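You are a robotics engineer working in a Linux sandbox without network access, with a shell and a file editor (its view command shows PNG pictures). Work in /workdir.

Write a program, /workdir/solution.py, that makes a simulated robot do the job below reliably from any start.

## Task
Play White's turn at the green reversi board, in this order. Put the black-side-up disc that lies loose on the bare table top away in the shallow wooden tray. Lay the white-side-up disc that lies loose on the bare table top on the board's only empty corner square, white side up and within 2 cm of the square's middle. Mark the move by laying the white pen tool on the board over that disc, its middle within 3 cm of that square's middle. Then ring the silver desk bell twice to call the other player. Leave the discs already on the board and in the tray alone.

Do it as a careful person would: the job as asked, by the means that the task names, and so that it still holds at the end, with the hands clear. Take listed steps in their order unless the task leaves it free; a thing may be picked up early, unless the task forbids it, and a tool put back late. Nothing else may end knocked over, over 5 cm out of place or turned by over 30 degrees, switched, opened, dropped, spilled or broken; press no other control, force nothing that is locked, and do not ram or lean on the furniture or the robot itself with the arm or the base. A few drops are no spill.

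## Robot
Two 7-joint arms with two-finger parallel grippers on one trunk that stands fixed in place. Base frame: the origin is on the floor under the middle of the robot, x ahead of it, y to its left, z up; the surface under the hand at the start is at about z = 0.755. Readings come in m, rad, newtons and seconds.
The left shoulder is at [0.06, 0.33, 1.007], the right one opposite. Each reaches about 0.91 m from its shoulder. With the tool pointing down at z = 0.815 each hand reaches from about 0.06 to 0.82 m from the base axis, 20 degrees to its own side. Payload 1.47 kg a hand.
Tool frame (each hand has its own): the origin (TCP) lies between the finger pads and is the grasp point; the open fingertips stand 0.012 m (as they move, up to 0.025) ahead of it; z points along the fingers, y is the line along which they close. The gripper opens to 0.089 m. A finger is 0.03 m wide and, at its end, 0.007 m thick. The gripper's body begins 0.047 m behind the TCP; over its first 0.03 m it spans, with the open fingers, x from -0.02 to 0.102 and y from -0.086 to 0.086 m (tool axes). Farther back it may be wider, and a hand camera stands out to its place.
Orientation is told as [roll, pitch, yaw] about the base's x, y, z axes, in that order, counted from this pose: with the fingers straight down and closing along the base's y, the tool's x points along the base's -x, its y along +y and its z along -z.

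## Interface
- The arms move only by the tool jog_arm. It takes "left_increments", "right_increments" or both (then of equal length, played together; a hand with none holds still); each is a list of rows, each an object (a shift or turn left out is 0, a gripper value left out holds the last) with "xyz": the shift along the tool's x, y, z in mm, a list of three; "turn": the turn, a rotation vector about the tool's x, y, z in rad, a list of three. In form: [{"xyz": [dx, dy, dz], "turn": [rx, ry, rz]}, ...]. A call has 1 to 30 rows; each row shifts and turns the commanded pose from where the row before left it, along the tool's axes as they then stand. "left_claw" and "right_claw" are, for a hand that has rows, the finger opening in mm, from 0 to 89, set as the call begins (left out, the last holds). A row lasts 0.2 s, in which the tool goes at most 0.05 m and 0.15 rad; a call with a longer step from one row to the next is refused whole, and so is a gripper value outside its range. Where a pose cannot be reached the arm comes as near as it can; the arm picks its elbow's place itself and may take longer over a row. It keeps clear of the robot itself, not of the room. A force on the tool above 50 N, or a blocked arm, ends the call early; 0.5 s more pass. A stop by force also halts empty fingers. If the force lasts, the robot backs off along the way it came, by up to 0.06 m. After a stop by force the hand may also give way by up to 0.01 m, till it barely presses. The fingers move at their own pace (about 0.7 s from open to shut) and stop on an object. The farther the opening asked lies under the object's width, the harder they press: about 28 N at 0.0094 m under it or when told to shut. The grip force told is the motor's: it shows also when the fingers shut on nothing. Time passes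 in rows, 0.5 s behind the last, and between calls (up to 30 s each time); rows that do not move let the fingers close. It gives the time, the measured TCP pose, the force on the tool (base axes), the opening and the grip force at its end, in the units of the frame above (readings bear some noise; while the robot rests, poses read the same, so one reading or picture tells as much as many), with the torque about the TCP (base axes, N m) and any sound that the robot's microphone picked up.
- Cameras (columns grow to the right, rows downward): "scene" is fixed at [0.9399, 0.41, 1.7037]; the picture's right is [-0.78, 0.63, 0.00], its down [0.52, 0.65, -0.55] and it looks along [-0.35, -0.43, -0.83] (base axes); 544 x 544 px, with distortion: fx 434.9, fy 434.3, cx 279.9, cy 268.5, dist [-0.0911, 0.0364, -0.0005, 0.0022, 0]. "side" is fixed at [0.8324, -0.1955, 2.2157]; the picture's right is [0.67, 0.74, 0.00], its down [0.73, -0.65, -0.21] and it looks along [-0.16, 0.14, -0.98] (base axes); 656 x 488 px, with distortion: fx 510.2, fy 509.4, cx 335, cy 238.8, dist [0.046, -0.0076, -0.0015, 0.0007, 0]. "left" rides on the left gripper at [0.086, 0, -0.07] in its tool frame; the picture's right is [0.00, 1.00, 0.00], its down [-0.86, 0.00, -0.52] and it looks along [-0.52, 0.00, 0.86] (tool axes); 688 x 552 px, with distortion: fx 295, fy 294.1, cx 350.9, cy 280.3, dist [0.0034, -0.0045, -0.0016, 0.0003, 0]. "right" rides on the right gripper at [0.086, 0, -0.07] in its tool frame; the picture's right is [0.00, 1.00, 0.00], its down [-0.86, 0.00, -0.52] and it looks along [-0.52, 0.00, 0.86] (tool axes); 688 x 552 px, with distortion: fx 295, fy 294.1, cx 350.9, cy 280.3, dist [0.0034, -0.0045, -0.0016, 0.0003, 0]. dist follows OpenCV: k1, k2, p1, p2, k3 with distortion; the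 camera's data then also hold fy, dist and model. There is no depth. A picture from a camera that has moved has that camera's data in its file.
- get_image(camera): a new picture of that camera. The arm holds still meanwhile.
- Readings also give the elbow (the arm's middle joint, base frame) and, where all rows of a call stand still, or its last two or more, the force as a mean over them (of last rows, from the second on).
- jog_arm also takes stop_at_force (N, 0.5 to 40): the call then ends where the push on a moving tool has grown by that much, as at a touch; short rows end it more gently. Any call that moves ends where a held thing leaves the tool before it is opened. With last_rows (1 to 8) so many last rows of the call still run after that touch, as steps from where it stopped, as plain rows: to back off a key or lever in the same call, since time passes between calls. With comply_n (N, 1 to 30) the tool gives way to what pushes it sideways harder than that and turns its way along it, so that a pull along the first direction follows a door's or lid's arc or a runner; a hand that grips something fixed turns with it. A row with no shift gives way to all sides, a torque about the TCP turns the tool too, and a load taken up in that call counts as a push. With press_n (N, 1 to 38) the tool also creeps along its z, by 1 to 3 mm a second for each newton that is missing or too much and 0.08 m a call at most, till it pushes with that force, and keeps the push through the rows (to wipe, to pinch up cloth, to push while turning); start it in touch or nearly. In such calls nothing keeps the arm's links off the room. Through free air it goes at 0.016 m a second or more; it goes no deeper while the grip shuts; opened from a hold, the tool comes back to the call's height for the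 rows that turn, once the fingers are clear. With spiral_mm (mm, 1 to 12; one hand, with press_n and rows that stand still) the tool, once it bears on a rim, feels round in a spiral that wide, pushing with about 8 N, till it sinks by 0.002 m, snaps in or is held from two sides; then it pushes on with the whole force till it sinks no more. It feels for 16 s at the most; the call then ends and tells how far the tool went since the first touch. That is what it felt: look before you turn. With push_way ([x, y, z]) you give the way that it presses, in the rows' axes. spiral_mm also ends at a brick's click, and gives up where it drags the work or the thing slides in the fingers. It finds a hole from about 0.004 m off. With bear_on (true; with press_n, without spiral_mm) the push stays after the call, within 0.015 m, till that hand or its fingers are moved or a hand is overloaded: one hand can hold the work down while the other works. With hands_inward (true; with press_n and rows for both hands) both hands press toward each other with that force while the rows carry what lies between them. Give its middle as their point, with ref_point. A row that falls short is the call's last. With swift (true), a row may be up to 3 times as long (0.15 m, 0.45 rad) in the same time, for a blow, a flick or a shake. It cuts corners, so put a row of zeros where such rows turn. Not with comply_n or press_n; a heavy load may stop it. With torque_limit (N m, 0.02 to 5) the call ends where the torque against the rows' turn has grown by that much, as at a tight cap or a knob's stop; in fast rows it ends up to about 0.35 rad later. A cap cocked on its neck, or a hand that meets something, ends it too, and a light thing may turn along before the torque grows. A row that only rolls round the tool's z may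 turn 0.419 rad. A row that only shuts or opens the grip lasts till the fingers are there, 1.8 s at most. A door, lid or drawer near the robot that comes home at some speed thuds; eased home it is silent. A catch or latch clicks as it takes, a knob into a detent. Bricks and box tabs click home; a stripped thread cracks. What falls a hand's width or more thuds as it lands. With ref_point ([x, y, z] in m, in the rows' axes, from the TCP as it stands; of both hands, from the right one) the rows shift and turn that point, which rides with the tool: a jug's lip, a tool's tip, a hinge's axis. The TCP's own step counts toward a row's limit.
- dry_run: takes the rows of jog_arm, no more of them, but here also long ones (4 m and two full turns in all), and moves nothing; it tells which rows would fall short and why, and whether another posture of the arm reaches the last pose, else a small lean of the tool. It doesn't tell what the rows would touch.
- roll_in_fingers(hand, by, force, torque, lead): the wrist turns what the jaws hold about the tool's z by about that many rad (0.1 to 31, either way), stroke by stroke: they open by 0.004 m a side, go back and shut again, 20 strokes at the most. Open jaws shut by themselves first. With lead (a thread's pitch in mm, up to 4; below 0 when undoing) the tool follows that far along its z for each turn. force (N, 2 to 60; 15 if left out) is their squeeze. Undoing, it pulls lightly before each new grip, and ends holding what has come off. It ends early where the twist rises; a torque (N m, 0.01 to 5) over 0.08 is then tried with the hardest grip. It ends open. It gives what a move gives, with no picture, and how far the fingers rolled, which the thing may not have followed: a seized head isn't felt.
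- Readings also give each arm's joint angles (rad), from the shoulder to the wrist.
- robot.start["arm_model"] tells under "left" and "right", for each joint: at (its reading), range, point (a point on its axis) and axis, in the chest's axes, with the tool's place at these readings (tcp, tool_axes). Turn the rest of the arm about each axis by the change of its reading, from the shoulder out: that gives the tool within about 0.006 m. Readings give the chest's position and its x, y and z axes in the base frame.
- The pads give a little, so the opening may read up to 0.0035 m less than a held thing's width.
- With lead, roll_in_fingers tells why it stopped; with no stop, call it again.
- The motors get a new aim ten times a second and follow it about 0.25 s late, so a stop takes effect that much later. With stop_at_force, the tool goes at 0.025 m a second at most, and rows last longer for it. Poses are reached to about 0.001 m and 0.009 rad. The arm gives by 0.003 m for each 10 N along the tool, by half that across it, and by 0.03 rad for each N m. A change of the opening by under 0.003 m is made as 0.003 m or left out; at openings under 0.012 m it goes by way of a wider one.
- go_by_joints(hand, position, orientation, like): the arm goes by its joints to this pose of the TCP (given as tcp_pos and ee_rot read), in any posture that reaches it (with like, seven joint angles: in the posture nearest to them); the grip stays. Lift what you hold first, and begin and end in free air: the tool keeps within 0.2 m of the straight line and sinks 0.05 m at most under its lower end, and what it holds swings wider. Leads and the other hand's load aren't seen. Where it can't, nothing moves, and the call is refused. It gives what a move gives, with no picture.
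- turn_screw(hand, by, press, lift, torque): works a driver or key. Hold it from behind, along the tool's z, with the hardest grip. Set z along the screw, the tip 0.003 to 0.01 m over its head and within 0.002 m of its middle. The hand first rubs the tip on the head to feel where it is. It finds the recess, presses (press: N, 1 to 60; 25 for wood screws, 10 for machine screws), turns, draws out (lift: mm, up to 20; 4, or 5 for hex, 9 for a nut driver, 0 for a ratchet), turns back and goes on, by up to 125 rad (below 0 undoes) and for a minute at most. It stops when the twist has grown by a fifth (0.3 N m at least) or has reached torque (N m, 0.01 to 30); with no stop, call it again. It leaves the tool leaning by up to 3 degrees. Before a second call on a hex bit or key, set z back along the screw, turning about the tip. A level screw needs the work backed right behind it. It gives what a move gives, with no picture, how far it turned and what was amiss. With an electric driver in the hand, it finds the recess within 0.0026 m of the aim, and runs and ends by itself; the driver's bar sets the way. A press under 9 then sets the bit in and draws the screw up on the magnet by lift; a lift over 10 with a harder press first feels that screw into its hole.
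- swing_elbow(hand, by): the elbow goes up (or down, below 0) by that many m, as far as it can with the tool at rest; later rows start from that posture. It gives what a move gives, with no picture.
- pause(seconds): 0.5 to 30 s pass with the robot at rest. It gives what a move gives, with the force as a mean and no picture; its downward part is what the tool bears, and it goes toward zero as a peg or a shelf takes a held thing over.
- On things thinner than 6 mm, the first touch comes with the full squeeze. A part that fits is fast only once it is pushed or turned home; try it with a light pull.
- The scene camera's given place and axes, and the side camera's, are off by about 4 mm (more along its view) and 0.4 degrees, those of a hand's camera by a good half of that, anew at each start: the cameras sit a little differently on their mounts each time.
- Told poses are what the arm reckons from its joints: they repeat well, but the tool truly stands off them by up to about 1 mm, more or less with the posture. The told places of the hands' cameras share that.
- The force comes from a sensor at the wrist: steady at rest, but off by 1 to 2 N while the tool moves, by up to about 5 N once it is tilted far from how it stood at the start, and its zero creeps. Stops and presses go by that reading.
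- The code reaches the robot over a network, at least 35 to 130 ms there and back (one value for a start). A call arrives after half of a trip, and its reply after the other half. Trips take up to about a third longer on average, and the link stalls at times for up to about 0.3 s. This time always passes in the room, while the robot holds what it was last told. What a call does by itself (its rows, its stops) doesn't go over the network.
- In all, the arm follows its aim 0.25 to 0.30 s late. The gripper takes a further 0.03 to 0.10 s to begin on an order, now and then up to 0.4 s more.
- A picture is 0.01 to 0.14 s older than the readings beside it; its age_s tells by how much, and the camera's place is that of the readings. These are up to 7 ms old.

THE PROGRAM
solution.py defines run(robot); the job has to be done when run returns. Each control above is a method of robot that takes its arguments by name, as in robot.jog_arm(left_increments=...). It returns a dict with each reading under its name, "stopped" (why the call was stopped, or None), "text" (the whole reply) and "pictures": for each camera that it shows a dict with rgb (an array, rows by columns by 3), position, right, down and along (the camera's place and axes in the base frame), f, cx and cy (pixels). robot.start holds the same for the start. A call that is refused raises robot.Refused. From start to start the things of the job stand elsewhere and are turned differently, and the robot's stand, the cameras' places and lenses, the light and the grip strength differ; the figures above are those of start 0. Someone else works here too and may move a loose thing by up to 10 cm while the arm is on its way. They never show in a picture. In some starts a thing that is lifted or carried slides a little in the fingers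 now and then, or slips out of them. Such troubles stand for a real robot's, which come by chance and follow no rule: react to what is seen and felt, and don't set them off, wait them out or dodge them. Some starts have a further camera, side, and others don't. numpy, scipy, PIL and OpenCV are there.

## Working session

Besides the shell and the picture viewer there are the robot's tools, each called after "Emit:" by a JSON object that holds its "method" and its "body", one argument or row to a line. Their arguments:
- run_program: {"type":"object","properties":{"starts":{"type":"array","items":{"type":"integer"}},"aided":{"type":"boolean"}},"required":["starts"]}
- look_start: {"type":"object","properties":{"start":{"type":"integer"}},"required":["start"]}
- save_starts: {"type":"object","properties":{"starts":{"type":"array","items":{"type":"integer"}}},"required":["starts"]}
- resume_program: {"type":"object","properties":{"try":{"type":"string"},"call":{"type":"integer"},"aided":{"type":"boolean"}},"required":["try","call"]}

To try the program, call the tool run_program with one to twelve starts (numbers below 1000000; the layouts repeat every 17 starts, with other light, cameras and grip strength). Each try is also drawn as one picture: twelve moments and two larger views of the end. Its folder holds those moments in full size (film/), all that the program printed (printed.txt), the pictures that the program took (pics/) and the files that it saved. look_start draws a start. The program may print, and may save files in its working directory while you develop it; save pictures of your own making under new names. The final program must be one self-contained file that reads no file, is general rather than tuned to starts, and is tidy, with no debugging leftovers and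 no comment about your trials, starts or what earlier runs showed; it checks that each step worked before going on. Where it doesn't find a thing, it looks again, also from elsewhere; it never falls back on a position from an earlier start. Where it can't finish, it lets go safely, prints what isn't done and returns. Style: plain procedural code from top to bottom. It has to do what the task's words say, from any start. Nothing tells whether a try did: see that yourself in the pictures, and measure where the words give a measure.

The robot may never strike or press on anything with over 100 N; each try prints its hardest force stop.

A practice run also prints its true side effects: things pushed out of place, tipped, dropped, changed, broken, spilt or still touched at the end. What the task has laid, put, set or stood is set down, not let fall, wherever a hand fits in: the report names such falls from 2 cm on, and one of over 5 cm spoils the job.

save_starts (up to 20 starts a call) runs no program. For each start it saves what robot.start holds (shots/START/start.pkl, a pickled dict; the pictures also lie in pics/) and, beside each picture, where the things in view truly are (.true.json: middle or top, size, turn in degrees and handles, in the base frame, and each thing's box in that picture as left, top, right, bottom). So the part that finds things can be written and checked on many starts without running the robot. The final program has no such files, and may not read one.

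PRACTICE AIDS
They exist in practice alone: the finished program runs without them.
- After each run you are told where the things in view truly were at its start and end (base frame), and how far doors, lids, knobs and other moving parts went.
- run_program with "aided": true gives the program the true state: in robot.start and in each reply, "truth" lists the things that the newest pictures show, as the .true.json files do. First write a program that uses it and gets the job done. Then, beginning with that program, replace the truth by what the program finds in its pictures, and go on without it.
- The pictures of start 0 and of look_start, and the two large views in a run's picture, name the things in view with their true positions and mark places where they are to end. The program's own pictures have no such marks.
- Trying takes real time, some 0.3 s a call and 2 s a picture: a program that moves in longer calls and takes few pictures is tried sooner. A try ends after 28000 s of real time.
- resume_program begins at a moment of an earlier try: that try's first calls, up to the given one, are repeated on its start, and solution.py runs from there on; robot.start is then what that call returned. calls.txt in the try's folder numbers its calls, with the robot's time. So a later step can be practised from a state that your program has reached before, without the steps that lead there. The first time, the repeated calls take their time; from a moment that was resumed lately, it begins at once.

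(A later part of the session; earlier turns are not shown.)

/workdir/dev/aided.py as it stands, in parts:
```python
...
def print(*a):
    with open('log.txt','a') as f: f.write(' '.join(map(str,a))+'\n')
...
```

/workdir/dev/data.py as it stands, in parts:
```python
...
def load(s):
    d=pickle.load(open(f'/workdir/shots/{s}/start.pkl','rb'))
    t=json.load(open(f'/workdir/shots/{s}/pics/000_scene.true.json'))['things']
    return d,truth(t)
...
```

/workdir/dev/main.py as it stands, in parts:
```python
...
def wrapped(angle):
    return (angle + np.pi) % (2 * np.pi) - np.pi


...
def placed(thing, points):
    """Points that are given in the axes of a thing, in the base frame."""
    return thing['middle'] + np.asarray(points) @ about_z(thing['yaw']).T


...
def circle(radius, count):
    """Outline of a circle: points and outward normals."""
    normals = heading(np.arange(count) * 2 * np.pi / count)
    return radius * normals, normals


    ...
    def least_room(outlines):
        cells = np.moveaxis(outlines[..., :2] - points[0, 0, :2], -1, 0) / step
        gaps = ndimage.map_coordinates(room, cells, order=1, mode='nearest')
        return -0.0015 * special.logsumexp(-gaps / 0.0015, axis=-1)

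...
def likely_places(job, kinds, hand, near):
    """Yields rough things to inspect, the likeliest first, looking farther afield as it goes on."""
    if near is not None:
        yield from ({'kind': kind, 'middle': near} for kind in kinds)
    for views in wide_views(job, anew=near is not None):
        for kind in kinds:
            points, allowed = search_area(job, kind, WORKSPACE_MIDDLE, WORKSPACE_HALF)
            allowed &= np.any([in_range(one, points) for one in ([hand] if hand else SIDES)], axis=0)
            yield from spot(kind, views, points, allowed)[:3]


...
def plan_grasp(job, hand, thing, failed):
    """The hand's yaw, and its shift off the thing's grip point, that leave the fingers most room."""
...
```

```bash
cd /workdir; sed -n 760,1100p dev/main.py
```

```text
        spotted = [(view, spot_board(view)) for view in views]
        spotted = [(view, board) for view, board in spotted if board is not None]
        for _, rough in spotted:
            job['table'] = rough['middle'][2] - FELT_HEIGHT
            corner = square_middles(rough)[6, 6]
            close = look_down(job, nearer_hand(corner), corner)
            board = measure_board(close, rough)
            if board is not None and empty_squares(close, board)[7, 7]:
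                empty = np.any([empty_squares(*pair) for pair in [*spotted, (close, board)]], axis=0)
                job['board'], job['table'] = dict(board, empty=empty), board['middle'][2] - FELT_HEIGHT
                return
    raise RuntimeError(f"the {NAMES['board']} was not found")


# ---------------------------------------------------------------- picking up, carrying, setting down

def grip_point(thing):
    return placed(thing, [PEN_BALANCE if thing['kind'] == 'pen' else 0.0, 0, 0])


def plan_grasp(job, hand, thing, failed):
    """The hand's yaw, and its shift off the thing's grip point, that leave the fingers most room."""
    least_room = room_map(job, thing['view'], thing['middle'], thing['middle'][2], thing)
    prints = finger_prints(WIDTHS[thing['kind']] + 2 * GRASP_GAP)
    prints = np.vstack([prints, prints * [1, 0.8, 1]])
    point, now = grip_point(thing), job['aim'][hand][5]
    yaws = thing['yaw'] + np.array([0, np.pi]) if thing['kind'] == 'pen' else now + np.arange(36) * np.pi / 18

    def merit(grasp):
        yaw, shift = grasp
        room = least_room(placed({'middle': point, 'yaw': yaw}, prints + [shift, 0, 0]))
        repeats = sum(abs(wrapped(2 * (yaw - old))) < 0.8 for old in failed)
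        return (min(room, 0.01) - 0.3 * abs(shift) - 0.004 * repeats - 0.2 * strain(job, hand, point, yaw)
                - 0.0003 * abs(unwound(job, hand, point, yaw) - now))

    return max(((yaw, shift) for yaw in yaws for shift in (0.0, -0.007, 0.007)), key=merit)


def unmoved(thing, seen):
    """Whether a thing is seen again near enough to where it was for its planned grasp to hold."""
    turned = thing['kind'] == 'pen' and abs(wrapped(seen['yaw'] - thing['yaw'])) > 0.05
    return apart(seen['middle'], thing['middle']) < 0.012 and not turned


def still_there(job, hand, thing):
    """Whether the lowered hand's camera shows the thing where it was measured."""
    view = take_view(job, hand)
    if thing['kind'] == 'pen':
        fits = [measure_pen(view, thing)]
    else:
        whole = fit_outline(view, 'pale', circle(DISC_RADIUS, 48), (0.0, DISC_THICK), thing, 0.008)
        fits = [fit_disc(view, thing), whole]
    return any(fit is not None and fit['support'] > 0.45 and apart(fit['middle'], thing['middle']) < 0.008
               for fit in fits)


def feel_down(job, hand, position, level):
    """Lowers the fingertips to a little under a level till they, or what they hold, touch."""
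    tip = fingertip(job['now'][hand + '_width'])
    move(job, hand, at_height(position, level + tip - 0.012), step=0.003, stop_at_force=TOUCH_FORCE)
    return job['now'][hand + '_tcp_pos'][2] - tip


def pick_up(job, hand, thing, yaw, shift, wary):
    """Grasps a thing by its sides and lifts it a little; True if it is held.

    If wary, it gives up where the pictures on the way down don't show the thing in its place.
    """
    kind, level = thing['kind'], thing['middle'][2]
    position = grip_point(thing) + shift * heading(yaw)
    over = at_height(position, level + 0.055)
    if not move(job, hand, over, unwound(job, hand, over, yaw), opening=WIDTHS[kind] + 2 * GRASP_GAP):
        return False
    if wary and not still_there(job, hand, thing):
        return False
    touched = feel_down(job, hand, position, level)
    if touched > level + (0.012 if wary else TRAY_HEIGHT + 0.006) or wary and not still_there(job, hand, thing):
        return False
    if level == job['table'] and wary and not job['gripped']:
        job['table'] = level = touched
    height = max(touched, level - 0.002) + fingertip(WIDTHS[kind]) + 0.001
    move(job, hand, at_height(position, height))
    grip(job, hand, 0.0)
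    job['gripped'] = True
    if holds(job, hand, kind):
        move(job, hand, at_height(position, height + 0.012))
    if holds(job, hand, kind):
        return True
    let_go(job, hand)
    return False


def carry(job, hand, kind, position, yaw):
    """Carries a thing low over what is in the way, so that it can't fall far; True if it got there."""
    start, goal = job['aim'][hand], np.array([*position, 0.0, 0.0, unwound(job, hand, position, yaw)])
    count = max(apart(start, goal) / 0.02, abs(goal[5] - start[5]) / 0.135)
    path = np.linspace(start, goal, int(count) + 2)
    half = (0.095, 0.03) if kind == 'pen' else (0.03, 0.035)
    below = [ground(job, grid(pose, 0.0, half, 0.005, pose[5])).max() for pose in path]
    below = np.maximum(ndimage.maximum_filter1d(below, 3), job['table'] + PEN_THICK)
    path[:, 2] = below + CARRY_GAP + fingertip(WIDTHS[kind])
    return follow(job, hand, path) and holds(job, hand, kind)


def let_go(job, hand):
    """Sets down by touch what the hand holds, right where it is, and opens just clear of it; True if it did."""
    width, position = job['now'][hand + '_width'], job['aim'][hand][:3]
    if width < 0.004 or job['now'][hand + '_grip_force'] < 3:
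        return False
    feel_down(job, hand, position, ground(job, position[None])[0])
    if job['now'][hand + '_width'] < 0.004:
        return False
    grip(job, hand, width + RELEASE)
    return True


def facing(job, hand, gap):
    """The pose of a hand that points at the other one, with its fingertips that far from the meeting place."""
    side = SIDES[hand]
    position = at_height(MEETING_PLACE, job['table'] + MEETING_HEIGHT)
    position[1] += side * (fingertip(2 * DISC_RADIUS) + gap)
    return np.array([*position, side * np.pi / 2, side * np.pi / 4, unwound(job, hand, position, np.pi)])


def turn_over(job, giver, shift, point):
    """Passes a held disc to the other hand, which so has its other side up, and sets it down at a point."""
    taker, opening = other_hand(giver), 2 * (DISC_RADIUS + GRASP_GAP)
    poses = {hand: [facing(job, hand, gap) for gap in (0.12, -0.003)] for hand in SIDES}
    for hand in (giver, taker):
        poses[hand].insert(0, poses[hand][0] * [1, 1, 1, 0, 0, 1])
    poses[giver][-1][:3] -= shift * tool_axes(poses[giver][-1])[:, 0]
    move(job, giver, at_height(job['aim'][giver], poses[giver][0][2]))
    if follow(job, giver, poses[giver]) and follow(job, taker, poses[taker][:-1], opening=opening):
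        if follow(job, taker, poses[taker][-1:], step=0.005, stop_at_force=2 * TOUCH_FORCE):
            grip(job, taker, 0.0)
    keeper = taker if holds(job, taker, 'white') else giver
    grip(job, other_hand(keeper), opening)
    follow(job, other_hand(keeper), poses[other_hand(keeper)][1::-1])
    park(job, other_hand(keeper))
    follow(job, keeper, poses[keeper][1::-1])
    carry(job, keeper, 'white', point, easy_yaw(job, keeper, point))
    let_go(job, keeper)


def lay_down(job, hand, thing, grasp, places):
    """Carries a held thing to the place that suits the wrist best; True if it was set down there."""
    yaw, shift = grasp
    turn = yaw - thing['yaw'] if thing['kind'] == 'pen' else 0.0
    point, way = min(places, key=lambda place: strain(job, hand, place[0], place[1] + turn))
    arrived = carry(job, hand, thing['kind'], point + shift * heading(way + turn), way + turn)
    return let_go(job, hand) and arrived


def bring(job, hand, kind, survey_places, is_in_place):
    """Takes a loose thing to one of its places, anew if it is moved or slips, till it is seen there.

    A place is where the thing's grip point is to lie, with the yaw of the pen or of the hand.
    A thing that has fallen into its place is picked up again and set down, if it can be.
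    """
    thing = find(job, kind, hand)
    first_place, places, failed, unconfirmed = thing['middle'], None, [], None
    for _ in range(TRIES):
        if hand not in job['offsets']:
            calibrate(job, hand, thing)
        places = places or survey_places(job, hand)
        yaw, shift = plan_grasp(job, hand, thing, failed)
        seen, near, laid = inspect(job, hand, thing, yaw), thing['middle'], False
        if seen is None:
            failed.append(yaw)
        elif unmoved(thing, seen):
            wary = unconfirmed is None or apart(unconfirmed, seen['middle']) > 0.004
            if pick_up(job, hand, seen, yaw, shift, wary):
                if kind == 'white' and seen['kind'] == 'black':
                    turn_over(job, hand, shift, first_place)
                    near = first_place
                else:
                    laid = lay_down(job, hand, seen, (yaw, shift), places)
                    near = job['aim'][hand][:3]
                failed, unconfirmed, places = [], None, None if laid else places
            else:
                failed, unconfirmed = failed + [yaw] * (not wary), seen['middle']
        thing = find(job, kind, hand, near)
        if (laid or failed) and is_in_place(job, thing):
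            job['gripped'] = False
            return thing
    raise RuntimeError(f'the {NAMES[kind]} did not get to its place')


# ---------------------------------------------------------------- the steps

def note_tray(job, tray):
    """Keeps a measured tray, with the middles of the discs that lie in it."""
    points = grid(tray['middle'], job['table'] + TRAY_FLOOR, 0.12, 0.003)
    inside = within(tray, TRAY_HALF - DISC_RADIUS, points)
    discs = [measure_disc(tray['view'], rough)
             for colour in ('black', 'white') for rough in spot(colour, [tray['view']], points, inside)]
    job['tray'] = dict(tray, discs=[disc for disc in discs if disc is not None])


def roomiest_spot(job, hand, yaws):
    """The spot in the tray, and which of these yaws, with most room for a disc between the fingers."""
    tray = job['tray']
    least_room = room_map(job, tray['view'], tray['middle'], job['table'] + TRAY_FLOOR)
    prints = np.vstack([finger_prints(2 * DISC_RADIUS + RELEASE), circle(DISC_RADIUS, 24)[0]])
    spots = grid(tray['middle'], 0.0, TRAY_INNER_HALF - DISC_RADIUS, 0.0005, tray['yaw']).reshape(-1, 3)
    merits = np.array([least_room(spots[:, None] + prints @ about_z(yaw).T)
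                       - 0.2 * strain(job, hand, tray['middle'], yaw)
                       - 0.0003 * abs(wrapped(yaw - job['aim'][hand][5])) for yaw in yaws])
    which, where = np.unravel_index(merits.argmax(), merits.shape)
    return spots[where], yaws[which]


def tray_places(job, hand):
    """A free spot in the tray, measured at the hand's yaw for it, so that what is left of the offset cancels."""
    _, yaw = roomiest_spot(job, hand, job['tray']['yaw'] + np.arange(4) * np.pi / 2)
    note_tray(job, inspect(job, hand, job['tray'], yaw) or find(job, 'tray', hand, job['tray']['middle']))
    return [roomiest_spot(job, hand, job['tray']['yaw'] + np.arange(4) * np.pi / 2)]


def is_in_tray(job, disc):
    """Whether a disc lies inside the tray's walls, and not on one of the other discs."""
    tray = observe(job, disc['view'], job['tray'])
    if tray is None or near_any(job['tray']['discs'], 1.6 * DISC_RADIUS, disc['middle']):
        return False
    return within(tray, TRAY_HALF - DISC_RADIUS, disc['middle'])


def corner_edges(job):
    """The ways along both edges from the empty corner, that with more empty squares first."""
    empty, yaw = job['board']['empty'], job['board']['yaw']
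    edges = [(np.cumprod(empty[::-1, 7]).sum(), yaw + np.pi), (np.cumprod(empty[7, ::-1]).sum(), yaw - np.pi / 2)]
    return [way for _, way in sorted(edges, reverse=True)]


def corner_places(job, hand):
    """The corner square, a little off the rim, with the fingers closing along an edge."""
    corner = square_middles(job['board'])[7, 7]
    options = [(way, way + sign * np.pi / 2) for way in corner_edges(job) for sign in (-1, 1)]
    way, yaw = min(options, key=lambda option: strain(job, hand, corner, option[1]))
    job['board'] = measure_board(look_down(job, hand, corner, yaw), job['board']) or job['board']
    return [(square_middles(job['board'])[7, 7] + 0.006 * heading(way), yaw)]


def off_corner(job, view, point):
    """How far a point is off the corner square's middle, along the board's axes."""
    board = measure_board(view, job['board']) or job['board']
    return local(board, point)[:2] - 3.5 * SQUARE


def is_on_corner(job, disc):
    """Whether a disc lies white side up near the corner square's middle, and doesn't lean on the rim."""
    off = off_corner(job, disc['view'], disc['middle'])
    clear_of_rim = off.max() < WELL_HALF - 3.5 * SQUARE - DISC_RADIUS
    return disc['kind'] == 'white' and np.linalg.norm(off) < 0.014 and clear_of_rim


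def pen_places(job, hand):
    """The pen along an edge with its tip inward, so that it rests on the disc and on the rim."""
    corner = square_middles(job['board'])[7, 7]
    return [(corner - (0.006 + PEN_MIDDLE - PEN_BALANCE) * heading(way), way) for way in corner_edges(job)]


def is_over_disc(job, pen):
    """Whether the pen's middle is near the square's, its body crosses the disc, and the disc is still there."""
    view = pen['view']
    if np.linalg.norm(off_corner(job, view, placed(pen, [PEN_MIDDLE, 0, 0]))) > 0.02:
        return False
    disc = fit_disc(view, job['laid disc'])
    if disc['support'] < 0.35 or np.linalg.norm(off_corner(job, view, disc['middle'])) > 0.018:
        raise RuntimeError('the white disc is no longer seen on its square')
    return within(pen, (PEN_BODY_HALF, 0.01), disc['middle'])


def look_round(job):
    pictures = job['robot'].start['pictures'].values()
    job['first views'] = [make_view(picture, gripper_bodies(job)) for picture in pictures]
    find_board(job)
    job['bell'] = find(job, 'bell')
    note_tray(job, find(job, 'tray'))


def put_black_disc_away(job):
    job['waiting'] = [find(job, 'white')]
    disc = bring(job, nearer_hand(job['tray']['middle']), 'black', tray_places, is_in_tray)
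    job['tray']['discs'].append(disc)
    job['waiting'] = []


def lay_white_disc(job):
    hand = nearer_hand(square_middles(job['board'])[7, 7])
    job['laid disc'] = bring(job, hand, 'white', corner_places, is_on_corner)
    job['board']['empty'][7, 7] = False


def lay_pen(job):
    bring(job, nearer_hand(square_middles(job['board'])[7, 7]), 'pen', pen_places, is_over_disc)


def ring_bell(job):
    """Presses the plunger with shut fingers till it has been heard twice; looks again after a miss."""
    hand = nearer_hand(job['bell']['middle'])
    job['clicks'] = 0
    for force in (4, 6, 8, 10):
        bell = find(job, 'bell', hand, job['bell']['middle'])
        yaw = unwound(job, hand, bell['middle'], bearing(hand, bell['middle']) + np.pi)
        pitch = max(apart(bell['middle'], SHOULDERS[hand]) - REACH - 0.01, 0) / 0.24  # leaning out reaches farther
        top = bell['middle'] + BELL_HEIGHT * UP - fingertip(0) * tool_axes([0, 0, 0, 0, pitch, yaw])[:, 2]
        move(job, hand, job['aim'][hand][:3], yaw, pitch, opening=0.0)
        while move(job, hand, top + 0.016 * UP, yaw, pitch) and job['clicks'] < 2:
            before = job['clicks']
            move(job, hand, top - 0.014 * UP, yaw, pitch, step=0.002, stop_at_force=force)
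            if job['clicks'] == before:
                break
        move(job, hand, top + 0.06 * UP, yaw, pitch)
        if job['clicks'] >= 2:
            return
    raise RuntimeError(f"the bell was heard {job['clicks']} times")


STEPS = [('find the board, the bell and the tray', look_round),
         ('put the black disc in the tray', put_black_disc_away),
         ('lay the white disc on the empty corner', lay_white_disc),
         ('lay the pen tool over the white disc', lay_pen),
         ('ring the bell twice', ring_bell)]


def run(robot):
    job = {'robot': robot, 'now': robot.start, 'table': START_SURFACE, 'offsets': {},
           'waiting': [], 'gripped': False, 'clicks': 0}
    job['aim'] = {hand: measured_pose(job, hand) for hand in SIDES}
    for number, (_, step) in enumerate(STEPS):
        try:
            step(job)
        except (RuntimeError, robot.Refused) as trouble:
            print(f'Stopped: {trouble}. Not done: ' + '; '.join(name for name, _ in STEPS[number:]) + '.')
            break
    else:
        print("White's turn is played.")
    for hand in SIDES:
        let_go(job, hand)
        park(job, hand)
```

```bash
cd /workdir; cat dev/mk.sh; echo ----; cat dev/mkdrop.sh; echo ----; cat dev/tail.py; echo ----; cat dev/harness.py; ls runs | tail -20; ls dev
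```

```text
#!/bin/bash
cd /workdir; cat dev/main.py dev/tail.py > solution.py
for a in "$@"; do [ $a = save ] && sed -i 's/_SAVE=False/_SAVE=True/' solution.py; [ $a = noside ] && sed -i 's/_NOSIDE=False/_NOSIDE=True/' solution.py; done; python -c "import solution"
----
#!/bin/bash
cd /workdir/dev; ./mk.sh save; cat drop.py >> ../solution.py; echo "_NDROP=$1; _OFF=$2" >> ../solution.py; cd ..; python -c "import solution"
----


# ======== dev tail
import pickle as _pk, functools as _ft, time as _tm
_L={'n':0,'was':{},'t':0}
def _log(*a):
    with open('log.txt','a') as f: f.write(f"{_L['t']:6.1f} "+' '.join(map(str,a))+'\n')
def _fmt(x):
    if isinstance(x,dict) and 'middle' in x: return f"<{x.get('kind')} {np.round(x['middle'],4).tolist()} yaw={x.get('yaw',0):.3f} s={x.get('support',0):.2f}>"
    if isinstance(x,dict): return '.'
    if isinstance(x,np.ndarray): return str(np.round(x,4).tolist()) if x.size<8 else '[..]'
    if isinstance(x,(list,tuple)): return '['+','.join(_fmt(y) for y in x[:4])+']'
    if isinstance(x,float): return f'{x:.4f}'
    if callable(x): return ''
    return str(x)
def _wrap(name):
    f=globals()[name]
    def g(*a,**k):
        r=f(*a,**k); _log(name,*[_fmt(x) for x in a],'->',_fmt(a[0]['offsets'].get(a[1]) if name=='calibrate' else r)); return r
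    globals()[name]=g
for _n in 'turn_over calibrate spot_board measure_board observe find plan_grasp still_there feel_down pick_up carry tray_places corner_places off_corner is_in_tray is_on_corner is_over_disc'.split(): _wrap(_n)
class _Proxy:
    def __init__(s,r):
        s.r=r; s.start=dict(r.start); s.Refused=r.Refused; s.last=r.start
        if _NOSIDE: s.start['pictures']={k:v for k,v in r.start['pictures'].items() if k!='side'}
    def jog_arm(s,**k):
        r=s.r.jog_arm(**k); s.last=r; _L['t']=r['clock']; h='left' if 'left_increments' in k else 'right'
        _log('   jog',h,len(k[h+'_increments']),r[h+'_tcp_pos'],r[h+'_ee_rot'],'w',r[h+'_width'],'g',r[h+'_grip_force'],'q7',r[h+'_joint angles'][6],r.get('heard') or '',(r['stopped'] or '')[:90]); return r
    def get_image(s,camera):
        r=s.r.get_image(camera=camera); _L['n']+=1; _log('   pic',_L['n'],camera)
        t=r.get('truth')
        if _SAVE: _pk.dump({'pic':r['pictures'][camera],'truth':t,'reading':{k:v for k,v in s.last.items() if k not in('pictures','truth','arm_model')},'cam':camera},open(f"p{_L['n']:02d}_x_{camera}.pkl",'wb'))
        if t:
            by={'black':t[0],'white':t[2]}
            for x in t:
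                n=x['name']; k={'pen tool':'pen','reversi board':'board','desk bell':'bell'}.get(n) or ('tray' if n=='disc tray' and 'top' in x else 'square' if n.startswith('board square') else None)
                if k: by[k]=x
            for nm,x in by.items():
                c=np.array(x.get('centre',x.get('top'))); old=_L['was'].get(nm)
                if old is None or np.linalg.norm(old-c)>0.0015: _log('      TRUTH',nm,c.tolist(),'yaw',x.get('yaw'),'tilt',x.get('tilt')); _L['was'][nm]=c
        return r
_run=run; _SAVE=False; _NOSIDE=False
def run(robot):
    _run(_Proxy(robot))
----
import sys,pickle,glob,re,numpy as np
sys.path.insert(0,'/workdir/dev')
from main import *
import main as M
from data import bodies
np.set_printoptions(suppress=True,linewidth=200,precision=4)
Z=0.7244
def tr(t):
    """truth by name"""
    o={}; c=lambda x:np.array(x.get('centre',x.get('top')),float)
    o['black'],o['white']=c(t[0]),c(t[2]); o['black_t'],o['white_t']=t[0].get('tilt'),t[2].get('tilt')
    for x in t:
        n=x['name']
        if n=='disc tray' and 'top' in x: o['tray']=c(x)
        if n=='pen tool': o['pen']=c(x); o['pen_yaw']=np.radians(x['yaw'])
        if n=='reversi board': o['board']=c(x)
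        if n=='bell plunger': o['bell']=c(x)
        if n.startswith('board square'): o['square']=c(x)
    return o
def make_job(t):
    job={'table':Z,'gripped':False,'waiting':[]}
    empty=np.zeros((8,8),bool); empty[7,7]=empty[6,7]=empty[7,6]=empty[7,5]=empty[7,4]=True
    job['board']={'kind':'board','middle':at_height(t['board'],Z+FELT_HEIGHT),'yaw':np.pi/2,'empty':empty}
    job['bell']={'kind':'bell','middle':at_height(t['bell'],Z),'yaw':0.}
    m=at_height(t['tray'],Z)
    job['tray']={'kind':'tray','middle':m,'yaw':np.pi/2,'discs':[{'kind':k,'middle':m+d} for k,d in zip(('black','white','white'),np.array([[.017,-.05,.005],[-.016,0,.005],[.018,.05,.005]]))]}
    return job
def pics(runs):
    for run in sorted(glob.glob(f'/workdir/runs/{runs}')):
        known={}
        for f in sorted(glob.glob(run+'/p*_x_*.pkl'),key=lambda f:int(re.search(r'/p(\d+)_',f)[1])):
            d=pickle.load(open(f,'rb')); known.update(tr(d['truth'])); t=dict(known)
            if not all(k in t for k in('board','bell','tray')): continue
            yield f[14:],d,t
def true_thing(t,kind):
    p=t[kind].copy(); yaw=0.
    if kind in('tray','bell'): p[2]=Z; yaw=np.pi/2*(kind=='tray')
    elif kind=='pen':
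        yaw=t['pen_yaw']; p[2]-=0.0057; p=p+about_z(yaw)@[-0.0205,-0.004,0]
    else: p[2]-=0.0032
    return {'kind':kind,'middle':p,'yaw':yaw}
016_start122
016_start124
017_start119
017_start120
017_start121
017_start123
017_start124
017_start125
017_start126
017_start127
018_start121
018_start123
018_start126
018_start127
019_start126
019_start128
019_start129
019_start130
019_start131
019_start132
aided.py
data.py
drop.py
geo.py
harness.py
lib0.py
main.py
main_v1.py
main_v2.py
main_v3.py
mk.sh
mkdrop.sh
sm.py
t2.py
t_124.py
t_blk.py
t_board.py
t_board2.py
t_cnt.py
t_dbg.py
t_fine.py
t_fp.py
t_gl.py
t_gl2.py
t_mask.py
t_obs.py
t_odd.py
t_penf.py
t_rad.py
t_rank.py
t_spot.py
t_tol.py
t_tray.py
tail.py
vision.py
```

```bash
cd /workdir; ls runs/019_start129 runs/019_start129/* | head -80; cat dev/sm.py
```

```text
runs/019_start129/calls.txt
runs/019_start129/film.png
runs/019_start129/log.txt
runs/019_start129/p01_x_right.pkl
runs/019_start129/p02_x_left.pkl
runs/019_start129/p03_x_left.pkl
runs/019_start129/p04_x_left.pkl
runs/019_start129/p05_x_left.pkl
runs/019_start129/p06_x_left.pkl
runs/019_start129/p07_x_left.pkl
runs/019_start129/p08_x_left.pkl
runs/019_start129/p09_x_left.pkl
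runs/019_start129/p100_x_right.pkl
runs/019_start129/p101_x_right.pkl
runs/019_start129/p102_x_right.pkl
runs/019_start129/p103_x_right.pkl
runs/019_start129/p104_x_right.pkl
runs/019_start129/p105_x_right.pkl
runs/019_start129/p106_x_right.pkl
runs/019_start129/p107_x_right.pkl
runs/019_start129/p108_x_right.pkl
runs/019_start129/p109_x_right.pkl
runs/019_start129/p10_x_left.pkl
runs/019_start129/p110_x_right.pkl
runs/019_start129/p111_x_right.pkl
runs/019_start129/p112_x_right.pkl
runs/019_start129/p113_x_right.pkl
runs/019_start129/p114_x_right.pkl
runs/019_start129/p115_x_right.pkl
runs/019_start129/p116_x_right.pkl
runs/019_start129/p117_x_right.pkl
runs/019_start129/p118_x_right.pkl
runs/019_start129/p11_x_left.pkl
runs/019_start129/p12_x_left.pkl
runs/019_start129/p13_x_left.pkl
runs/019_start129/p14_x_left.pkl
runs/019_start129/p15_x_left.pkl
runs/019_start129/p16_x_left.pkl
runs/019_start129/p17_x_left.pkl
runs/019_start129/p18_x_left.pkl
runs/019_start129/p19_x_left.pkl
runs/019_start129/p20_x_left.pkl
runs/019_start129/p21_x_left.pkl
runs/019_start129/p22_x_left.pkl
runs/019_start129/p23_x_left.pkl
runs/019_start129/p24_x_left.pkl
runs/019_start129/p25_x_left.pkl
runs/019_start129/p26_x_left.pkl
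runs/019_start129/p27_x_left.pkl
runs/019_start129/p28_x_left.pkl
runs/019_start129/p29_x_right.pkl
runs/019_start129/p30_x_right.pkl
runs/019_start129/p31_x_right.pkl
runs/019_start129/p32_x_right.pkl
runs/019_start129/p33_x_right.pkl
runs/019_start129/p34_x_right.pkl
runs/019_start129/p35_x_right.pkl
runs/019_start129/p36_x_right.pkl
runs/019_start129/p37_x_right.pkl
runs/019_start129/p38_x_right.pkl
runs/019_start129/p39_x_right.pkl
runs/019_start129/p40_x_right.pkl
runs/019_start129/p41_x_right.pkl
runs/019_start129/p42_x_right.pkl
runs/019_start129/p43_x_right.pkl
runs/019_start129/p44_x_right.pkl
runs/019_start129/p45_x_right.pkl
runs/019_start129/p46_x_right.pkl
runs/019_start129/p47_x_right.pkl
runs/019_start129/p48_x_right.pkl
runs/019_start129/p49_x_right.pkl
runs/019_start129/p50_x_right.pkl
runs/019_start129/p51_x_right.pkl
runs/019_start129/p52_x_right.pkl
runs/019_start129/p53_x_right.pkl
runs/019_start129/p54_x_right.pkl
runs/019_start129/p55_x_right.pkl
runs/019_start129/p56_x_right.pkl
runs/019_start129/p57_x_right.pkl
runs/019_start129/p58_x_right.pkl
import sys,glob,re,json,numpy as np
for f in sorted(glob.glob(f'/workdir/runs/{sys.argv[1]}_*/log.txt'),key=lambda f:int(re.search(r'start(\d+)',f)[1])):
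    L=open(f).read().split('\n'); ev=[]; T={}; sup={}
    for l in L:
        w=l.split()
        if len(w)<2: continue
        if w[1]=='TRUTH':
            p=np.array(json.loads(l[l.index('['):l.index(']')+1])); 
            if w[2] in T and w[2] not in('black','white','pen'): ev.append(f'{w[0]} MOVED {w[2]} {np.round(p-T[w[2]],3)}')
            T[w[2]]=p
            if w[-1] not in('0','1','None'): ev.append(f'{w[0]} tilt {w[2]} {w[-1]}')
        elif l.endswith(('-> False','-> None')) and w[1]!='spot_board': ev.append(f"{w[0]} {w[1]} {(re.search(r'black|white|pen|tray|bell|board',l[15:]) or [''])[0]}")
        elif w[1]=='jog' and 'stopped' in l and 'force on the tool changed' not in l: ev.append(w[0]+' '+l[l.index('stopped'):][-45:])
        elif w[1]=='observe':
            m=re.search(r'-> <(\w+) .* s=([\d.]+)',l); sup[m[1]]=min(sup.get(m[1],1),float(m[2]))
    q=max(abs(float(m)) for m in re.findall(r'q7 (\S+)',' '.join(L)))
    res=' '.join(f"{k}{np.round((T[k]-T[r])[:2]*1000).astype(int).tolist()}" for k,r in(('black','tray'),('white','square'),('pen','square'))) if T else ''
    print(f.split('/')[3],L[-2].split()[0],res,'q7',q,'clicks',sum('click' in l for l in L),'sup',[v for v in sup.values()]); ev and print('     ','; '.join(ev)[:700])
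```

```bash
cd /workdir; grep -n -v "jog" runs/019_start129/log.txt | sed -n '/pic 5[5-9] /,/pic 92 /p' | cut -c1-230; cat dev/drop.py
```

```text
262: 178.2    pic 55 right
263: 178.2 observe . . <pen [0.2722, -0.05, 0.7248] yaw=4.714 s=1.00> -> <pen [0.2722, -0.05, 0.7248] yaw=4.715 s=1.00>
265: 180.2    pic 56 right
266: 180.2 still_there . right <pen [0.2722, -0.05, 0.7248] yaw=4.715 s=1.00> -> True
268: 183.3 feel_down . right [0.2722, -0.059, 0.7248] 0.7248 -> 0.7248
269: 183.3    pic 57 right
270: 183.3 still_there . right <pen [0.2722, -0.05, 0.7248] yaw=4.715 s=1.00> -> True
274: 186.3 pick_up . right <pen [0.2722, -0.05, 0.7248] yaw=4.715 s=1.00> 4.7143 0.0000 True -> True
277: 191.7 DROP pen end
282: 196.2 carry . right pen [0.6027, -0.0852, 0.7801] 4.7144 -> False
285: 199.0    pic 58 right
286: 199.0       TRUTH pen [0.61, 0.035, 0.754] yaw -84.0 tilt 21
287: 199.0 observe . . <pen [0.6067, -0.0782, 0.8557] yaw=0.000 s=0.00> -> None
289: 202.7    pic 59 scene
290: 202.7    pic 60 right
291: 202.7    pic 61 left
292: 202.7    pic 62 side
294: 207.7    pic 63 right
295: 207.7 observe . . <pen [0.711, -0.291, 0.7783] yaw=2.356 s=0.00> -> None
297: 209.7    pic 64 right
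298: 209.7 observe . . <pen [0.705, -0.252, 0.7783] yaw=0.654 s=0.00> -> None
300: 211.1    pic 65 right
301: 211.1 observe . . <pen [0.774, -0.186, 0.7847] yaw=1.571 s=0.00> -> None
304: 220.8    pic 66 left
306: 224.6    pic 67 left
308: 228.5    pic 68 left
311: 236.8    pic 69 right
312: 236.8 observe . . <pen [0.708, -0.291, 0.7783] yaw=2.356 s=0.00> -> None
314: 240.2    pic 70 right
315: 240.2 observe . . <pen [0.543, 0.168, 0.7362] yaw=0.916 s=0.00> -> None
317: 244.5    pic 71 right
318: 244.5 observe . . <pen [0.675, -0.324, 0.7847] yaw=0.131 s=0.00> -> None
320: 250.2    pic 72 right
322: 254.0    pic 73 right
324: 257.9    pic 74 right
326: 262.1    pic 75 right
327: 262.1 observe . . <pen [0.699, -0.258, 0.7847] yaw=0.785 s=0.00> -> None
329: 264.2    pic 76 right
330: 264.2 observe . . <pen [0.624, -0.273, 0.7847] yaw=1.702 s=0.00> -> None
332: 269.1    pic 77 right
333: 269.1 observe . . <pen [0.729, -0.18, 0.7847] yaw=1.440 s=0.00> -> None
336: 279.4    pic 78 left
338: 283.3    pic 79 left
340: 287.2    pic 80 left
343: 297.1    pic 81 right
344: 297.1 observe . . <pen [0.603, 0.06, 0.7248] yaw=1.702 s=0.00> -> <pen [0.6005, 0.05, 0.7248] yaw=4.746 s=1.00>
346: 299.1    pic 82 right
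347: 299.1 observe . . <pen [0.6005, 0.05, 0.7248] yaw=4.746 s=1.00> -> <pen [0.6009, 0.0507, 0.7248] yaw=4.748 s=0.96>
348: 299.1 find . pen right [0.6067, -0.0782, 0.8557] -> <pen [0.6009, 0.0507, 0.7248] yaw=4.748 s=0.96>
349: 299.1 plan_grasp . right <pen [0.6009, 0.0507, 0.7248] yaw=4.748 s=0.96> [] -> [4.7484,0.0000]
351: 301.7    pic 83 right
352: 301.7 observe . . <pen [0.6009, 0.0507, 0.7248] yaw=4.748 s=0.96> -> <pen [0.6045, 0.0487, 0.7248] yaw=4.817 s=1.00>
354: 302.9    pic 84 right
355: 302.9 observe . . <pen [0.6045, 0.0487, 0.7248] yaw=4.817 s=1.00> -> <pen [0.6042, 0.0486, 0.7248] yaw=4.811 s=1.00>
357: 305.6    pic 85 right
358: 305.6 observe . . <pen [0.6009, 0.0507, 0.7248] yaw=0.000 s=0.00> -> <pen [0.6007, 0.0502, 0.7248] yaw=4.749 s=1.00>
360: 306.8    pic 86 right
361: 306.8 observe . . <pen [0.6007, 0.0502, 0.7248] yaw=4.749 s=1.00> -> <pen [0.6006, 0.0508, 0.7248] yaw=4.749 s=1.00>
362: 306.8 find . pen right [0.6009, 0.0507, 0.7248] -> <pen [0.6006, 0.0508, 0.7248] yaw=4.749 s=1.00>
363: 306.8 plan_grasp . right <pen [0.6006, 0.0508, 0.7248] yaw=4.749 s=1.00> [] -> [4.7494,0.0000]
365: 309.4    pic 87 right
366: 309.4 observe . . <pen [0.6006, 0.0508, 0.7248] yaw=4.749 s=1.00> -> <pen [0.6044, 0.0489, 0.7248] yaw=4.816 s=1.00>
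368: 310.6    pic 88 right
369: 310.6 observe . . <pen [0.6044, 0.0489, 0.7248] yaw=4.816 s=1.00> -> <pen [0.6041, 0.0488, 0.7248] yaw=4.811 s=1.00>
371: 313.2    pic 89 right
372: 313.2 observe . . <pen [0.6006, 0.0508, 0.7248] yaw=0.000 s=0.00> -> <pen [0.6011, 0.0501, 0.7248] yaw=4.750 s=1.00>
374: 314.4    pic 90 right
375: 314.4 observe . . <pen [0.6011, 0.0501, 0.7248] yaw=4.750 s=1.00> -> <pen [0.6009, 0.0507, 0.7248] yaw=4.748 s=1.00>
376: 314.4 find . pen right [0.6006, 0.0508, 0.7248] -> <pen [0.6009, 0.0507, 0.7248] yaw=4.748 s=1.00>
377: 314.4 plan_grasp . right <pen [0.6009, 0.0507, 0.7248] yaw=4.748 s=1.00> [] -> [4.7479,0.0000]
379: 317.0    pic 91 right
380: 317.0 observe . . <pen [0.6009, 0.0507, 0.7248] yaw=4.748 s=1.00> -> <pen [0.6043, 0.0488, 0.7248] yaw=4.816 s=1.00>
382: 318.2    pic 92 right

# ======== forced drops (practice only)
_D={'black':0,'white':0,'pen':0}; _rng=[None]; _follow=follow; _carry=carry; _cur=[None]
def carry(job,hand,kind,position,yaw):
    _cur[0]=kind if _D[kind]<_NDROP[kind] else None
    r=_carry(job,hand,kind,position,yaw); _cur[0]=None; return r
def follow(job,hand,waypoints,*a,**k):
    kind=_cur[0]
    if kind is None: return _follow(job,hand,waypoints,*a,**k)
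    _cur[0]=None
    if _rng[0] is None: _rng[0]=np.random.default_rng(int(abs(job['board']['middle'][0])*1e9)%100000)
    P=np.array(waypoints); t=np.linspace(0,len(P)-1,400); F=np.column_stack([np.interp(t,np.arange(len(P)),P[:,i]) for i in range(6)])
    g=ground(job,F[:,:3]); e=np.flatnonzero(np.diff(g)>0.012)
    if _OFF[kind]=='end':
        _D[kind]+=1; _follow(job,hand,waypoints); mid=P[-1]+np.r_[_rng[0].uniform(-.008,.008,2),0,0,0,0]; _follow(job,hand,[mid]); _log('DROP',kind,'end')
        grip(job,hand,WIDTHS[kind]+0.004); _follow(job,hand,[mid]); _follow(job,hand,[mid+[0,0,0.03,0,0,0]]); grip(job,hand,0.0)
        return False
    if not len(e): return _follow(job,hand,waypoints,*a,**k)
    _D[kind]+=1; s=apart(F,F[0]); off=_rng[0].uniform(*_OFF[kind]); at=s[e[0]]+off
    n=int(t[np.argmin(abs(s-at))]); mid=F[np.argmin(abs(s-at))]
    _follow(job,hand,[*P[:n+1],mid])
    _log('DROP',kind,'off',round(off,4),'height',round(mid[2]-0.025-job['table'],3))
    grip(job,hand,WIDTHS[kind]+0.004); _follow(job,hand,[mid]); _follow(job,hand,[mid+[0,0,0.03,0,0,0]]); grip(job,hand,0.0)
    return False
```

```bash
cd /workdir; python - <<'E'
import pickle,glob,cv2,numpy as np
ims=[]
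for n in (58,81,82,83):
    d=pickle.load(open(glob.glob(f'runs/019_start129/p{n}_x*')[0],'rb')); ims.append(d['pic']['rgb'])
    print(n,[x for x in d['truth'] if x['name']=='pen tool'])
im=np.vstack([np.hstack(ims[:2]),np.hstack(ims[2:])]); cv2.imwrite('v.png',im[...,::-1])
E
```

```text
58 [{'name': 'pen tool', 'centre': [0.61, 0.035, 0.754], 'size': [0.135, 0.02, 0.011], 'yaw': -84.0, 'tilt': 21, 'foot_top_z': [0.724, 0.784]}]
81 [{'name': 'pen tool', 'centre': [0.61, 0.035, 0.754], 'size': [0.135, 0.02, 0.011], 'yaw': -84.0, 'tilt': 21, 'foot_top_z': [0.724, 0.784]}]
82 [{'name': 'pen tool', 'centre': [0.61, 0.035, 0.754], 'size': [0.135, 0.02, 0.011], 'yaw': -84.0, 'tilt': 21, 'foot_top_z': [0.724, 0.784]}]
83 [{'name': 'pen tool', 'centre': [0.61, 0.035, 0.754], 'size': [0.135, 0.02, 0.011], 'yaw': -84.0, 'tilt': 21, 'foot_top_z': [0.724, 0.784]}]
```

View /workdir/v.png

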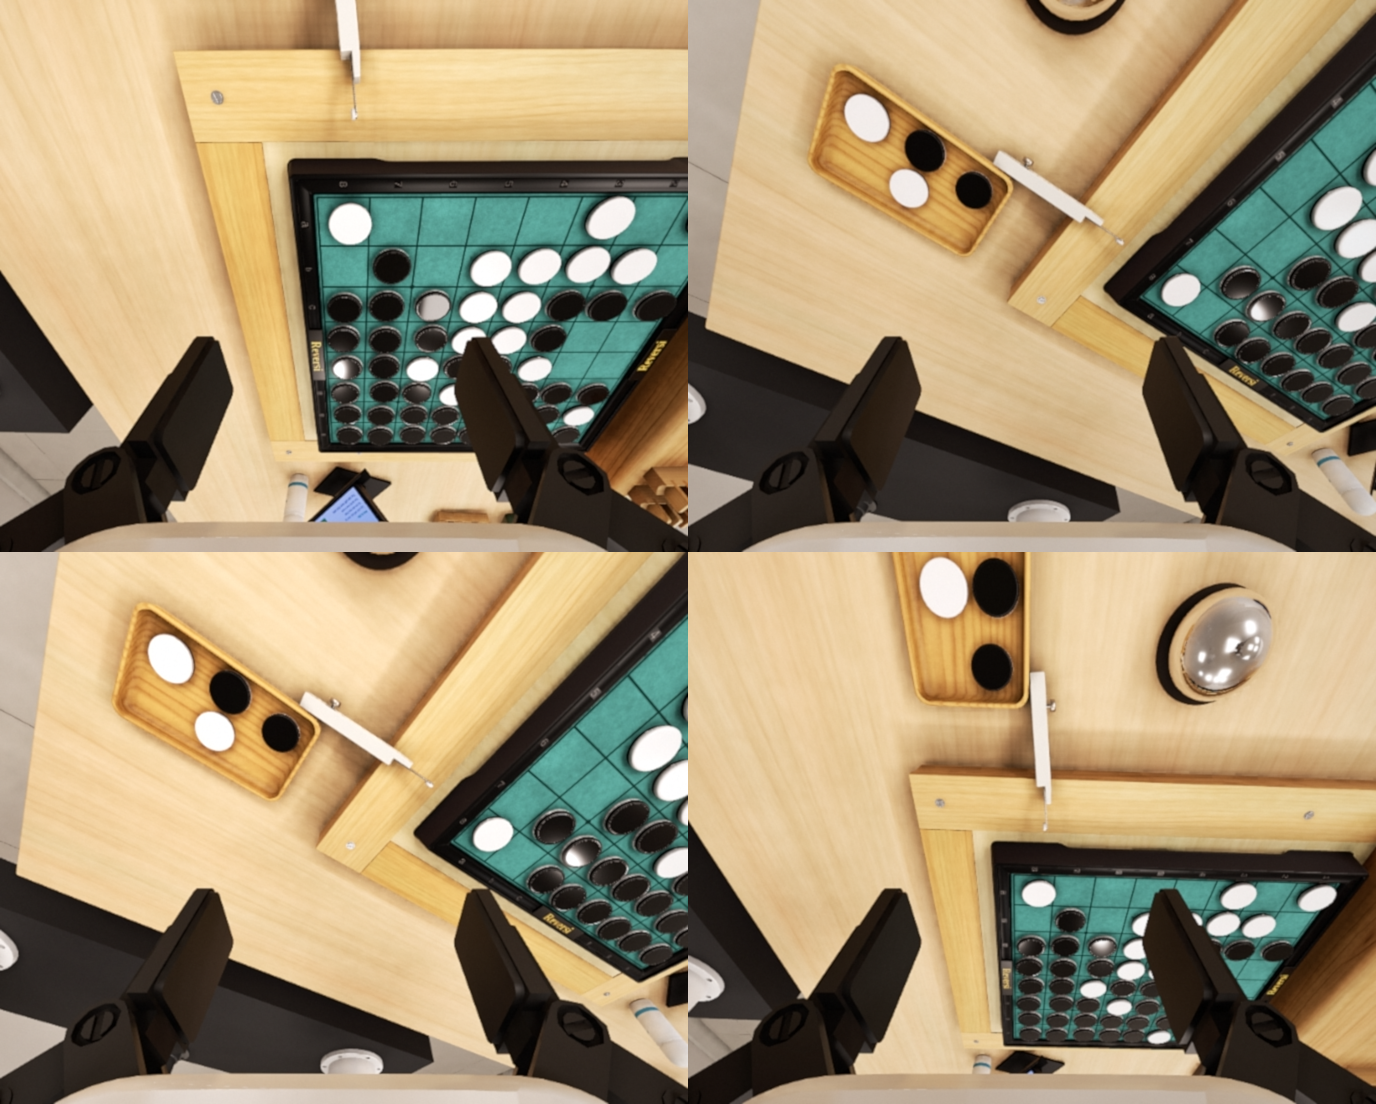

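```bash
cd /workdir/dev; cp main.py main_v4.py; python - <<'E'
s=open('main.py').read()
def rep(a,b):
    global s
    assert s.count(a)==1,(s.count(a),a); s=s.replace(a,b)
rep("""    if near is not None:
        yield from ({'kind': kind, 'middle': near} for kind in kinds)
""","""    if near is not None:
        for middle in (near, *(near + circle(0.1, 3)[0])):
            yield from ({'kind': kind, 'middle': middle} for kind in kinds)
""")
rep("""abs(wrapped(seen['yaw'] - thing['yaw'])) > 0.05""","""abs(wrapped(seen['yaw'] - thing['yaw'])) > 0.13""")
rep("""    turn = yaw - thing['yaw'] if thing['kind'] == 'pen' else 0.0
""","""    turn = np.pi * round((yaw - thing['yaw']) / np.pi) if thing['kind'] == 'pen' else 0.0
""")
rep('''    """The hand's yaw, and its shift off the thing's grip point, that leave the fingers most room."""''',
    '''    """The hand's yaw and its shift off the thing's grip point that leave the fingers most room, and that room."""''')
rep("""    def merit(grasp):
        yaw, shift = grasp
        room = least_room(placed({'middle': point, 'yaw': yaw}, prints + [shift, 0, 0]))
        repeats""","""    grasps = [(yaw, shift, least_room(placed({'middle': point, 'yaw': yaw}, prints + [shift, 0, 0])))
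              for yaw in yaws for shift in (0.0, -0.007, 0.007)]

    def merit(grasp):
        yaw, shift, room = grasp
        repeats""")
rep("""now + np.arange(36) * np.pi / 18

    grasps""","""now + np.arange(36) * np.pi / 18
    grasps""")
rep("""    return max(((yaw, shift) for yaw in yaws for shift in (0.0, -0.007, 0.007)), key=merit)""","""    return max(grasps, key=merit)""")
rep("""        yaw, shift = plan_grasp(job, hand, thing, failed)""","""        yaw, shift, _ = plan_grasp(job, hand, thing, failed)""")
rep("""        if (laid or failed) and is_in_place(job, thing):
""","""        if (laid or failed or plan_grasp(job, hand, thing, [])[2] < 0) and is_in_place(job, thing):
""")
rep("""picked up again and set down, if it can be.""","""picked up again and set down, if the fingers fit in.""")
open('main.py','w').write(s)
E
awk 'length>120' main.py; ./mkdrop.sh "{'black':0,'white':0,'pen':1}" "{'pen':'end'}"
```

```text
(no output)
```

Emit:
{"method": "run_program", "body": {
  "starts": [129,126],
  "aided": true
}}

```text
start 129: the program ran to its end; ended at 202 s after 148 calls; force stops 0; side effects: none; picture: runs/020_start129/film.png
truly, at the start (base frame, m): reversi disc middle [0.381, 0.132, 0.728], turned 2.0 degrees; disc tray top [0.545, 0.15, 0.729], turned -90.0 degrees; reversi disc middle [0.448, 0.031, 0.728], turned 123.0 degrees; board square a eight top [0.603, -0.103, 0.778], turned -90.0 degrees; pen tool middle [0.276, -0.07, 0.73], turned -90.0 degrees; reversi board middle [0.75, -0.25, 0.769], turned -90.0 degrees; bell plunger middle [0.74, 0.12, 0.783], slid to -0.0 (shut 0.0, open 0.005); reversi disc middle [0.602, -0.189, 0.781], turned 78.0 degrees; reversi disc middle [0.601, -0.228, 0.781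], turned -171.0 degrees; reversi disc middle [0.604, -0.271, 0.781], turned -60.0 degrees; reversi disc middle [0.643, -0.187, 0.781], turned -70.0 degrees; reversi disc middle [0.645, -0.143, 0.781], turned 179.0 degrees; reversi disc middle [0.644, -0.23, 0.781], turned 41.0 degrees; reversi disc middle [0.601, -0.313, 0.781], turned -23.0 degrees; reversi disc middle [0.645, -0.269, 0.781], turned 115.0 degrees; reversi disc middle [0.687, -0.186, 0.781], turned 142.0 degrees
truly, at the end (base frame, m): reversi disc middle [0.567, 0.15, 0.733], turned 2.0 degrees; disc tray top [0.545, 0.15, 0.729], turned -90.0 degrees; reversi disc middle [0.609, -0.102, 0.781], turned 113.0 degrees; board square a eight top [0.603, -0.103, 0.778], turned -90.0 degrees; pen tool middle [0.606, -0.096, 0.79], turned -90.0 degrees; reversi board middle [0.75, -0.25, 0.769], turned -90.0 degrees; bell plunger middle [0.74, 0.12, 0.783], slid to -0.0 (shut 0.0, open 0.005); hand gel cap middle [0.508, -0.63, 0.805], turned -70.0 degrees; hand gel bottle middle [0.508, -0.63, 0.764], turned -70.0 degrees; tablet middle [0.608, -0.657, 0.801], turned -118.0 degrees; reversi disc middle [0.605, -0.399, 0.781], turned 88.0 degrees; reversi disc middle [0.603, -0.354, 0.781], turned 51.0 degrees; tablet stand middle [0.608, -0.657, 0.775], turned -118.0 degrees; reversi disc middle [0.646, -0.4, 0.781], turned -77.0 degrees; reversi disc middle [0.601, -0.313, 0.781], turned -23.0 degrees; reversi disc middle [0.645, -0.357, 0.781], turned 14.0 degrees
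truly, parts that move: bell plunger slides from 0 (shut) to 5 (open) mm: -0 at the start, -0 to 4.8 on the way, -0 at the end; zero key slides from 0 (shut) to 2 (open) mm: -0 at the start, -0 to -0 on the way, -0 at the end; count key slides from 0 (shut) to 3 (open) mm: -0 at the start, -0 to -0 on the way, -0 at the end
White's turn is played.

start 126: the program ran to its end; ended at 240 s after 202 calls; force stops 1, the hardest at 50 N; side effects: none; picture: runs/020_start126/film.png
truly, at the start (base frame, m): reversi disc middle [0.39, 0.11, 0.728], turned -90.0 degrees; disc tray top [0.545, 0.15, 0.729], turned -90.0 degrees; reversi disc middle [0.425, 0.032, 0.728], turned -82.0 degrees; board square a eight top [0.603, -0.103, 0.778], turned -90.0 degrees; pen tool middle [0.353, -0.051, 0.73], turned -90.0 degrees; reversi board middle [0.75, -0.25, 0.769], turned -90.0 degrees; bell plunger middle [0.74, 0.12, 0.783], slid to -0.0 (shut 0.0, open 0.005); reversi disc middle [0.602, -0.189, 0.781], turned 78.0 degrees; reversi disc middle [0.601, -0.228, 0.781], turned -171.0 degrees; reversi disc middle [0.645, -0.143, 0.781], turned 179.0 degrees; reversi disc middle [0.643, -0.187, 0.781], turned -70.0 degrees; reversi disc middle [0.604, -0.271, 0.781], turned -60.0 degrees; reversi disc middle [0.644, -0.23, 0.781], turned 41.0 degrees; reversi disc middle [0.601, -0.313, 0.781], turned -23.0 degrees; reversi disc middle [0.645, -0.269, 0.781], turned 115.0 degrees; reversi disc middle [0.687, -0.186, 0.781], turned 142.0 degrees
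truly, at the end (base frame, m): reversi disc middle [0.566, 0.15, 0.733], turned -82.0 degrees; disc tray top [0.545, 0.151, 0.729], turned -90.0 degrees; reversi disc middle [0.607, -0.101, 0.781], turned -82.0 degrees; board square a eight top [0.603, -0.103, 0.778], turned -90.0 degrees; pen tool middle [0.605, 0.012, 0.764], turned -84.0 degrees; reversi board middle [0.75, -0.25, 0.769], turned -90.0 degrees; bell plunger middle [0.74, 0.12, 0.783], slid to -0.0 (shut 0.0, open 0.005); hand gel cap middle [0.508, -0.63, 0.805], turned -70.0 degrees; hand gel bottle middle [0.508, -0.63, 0.764], turned -70.0 degrees; tablet middle [0.608, -0.657, 0.801], turned -118.0 degrees; reversi disc middle [0.605, -0.399, 0.781], turned 88.0 degrees; reversi disc middle [0.603, -0.354, 0.781], turned 51.0 degrees; tablet volume minus key middle [0.632, -0.703, 0.839], slid to -0.0 (shut 0.0, open 0.001); tablet stand middle [0.608, -0.657, 0.775], turned -118.0 degrees; tablet volume plus key middle [0.623, -0.719, 0.839], slid to -0.0 (shut 0.0, open 0.001); tablet power key middle [0.61, -0.742, 0.839], slid to -0.0 (shut 0.0, open 0.001)
truly, parts that move: bell plunger slides from 0 (shut) to 5 (open) mm: -0 at the start, -0 to -0 on the way, -0 at the end; tablet volume minus key slides from 0 (shut) to 1 (open) mm: -0 at the start, -0 to -0 on the way, -0 at the end; tablet volume plus key slides from 0 (shut) to 1 (open) mm: -0 at the start, -0 to -0 on the way, -0 at the end; tablet power key slides from 0 (shut) to 1 (open) mm: -0 at the start, -0 to -0 on the way, -0 at the end; zero key slides from 0 (shut) to 2 (open) mm: -0 at the start, -0 to -0 on the way, -0 at the end; count key slides from 0 (shut) to 3 (open) mm: -0 at the start, -0 to -0 on the way,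 -0 at the end
Stopped: the pen tool did not get to its place. Not done: lay the pen tool over the white disc; ring the bell twice.
```

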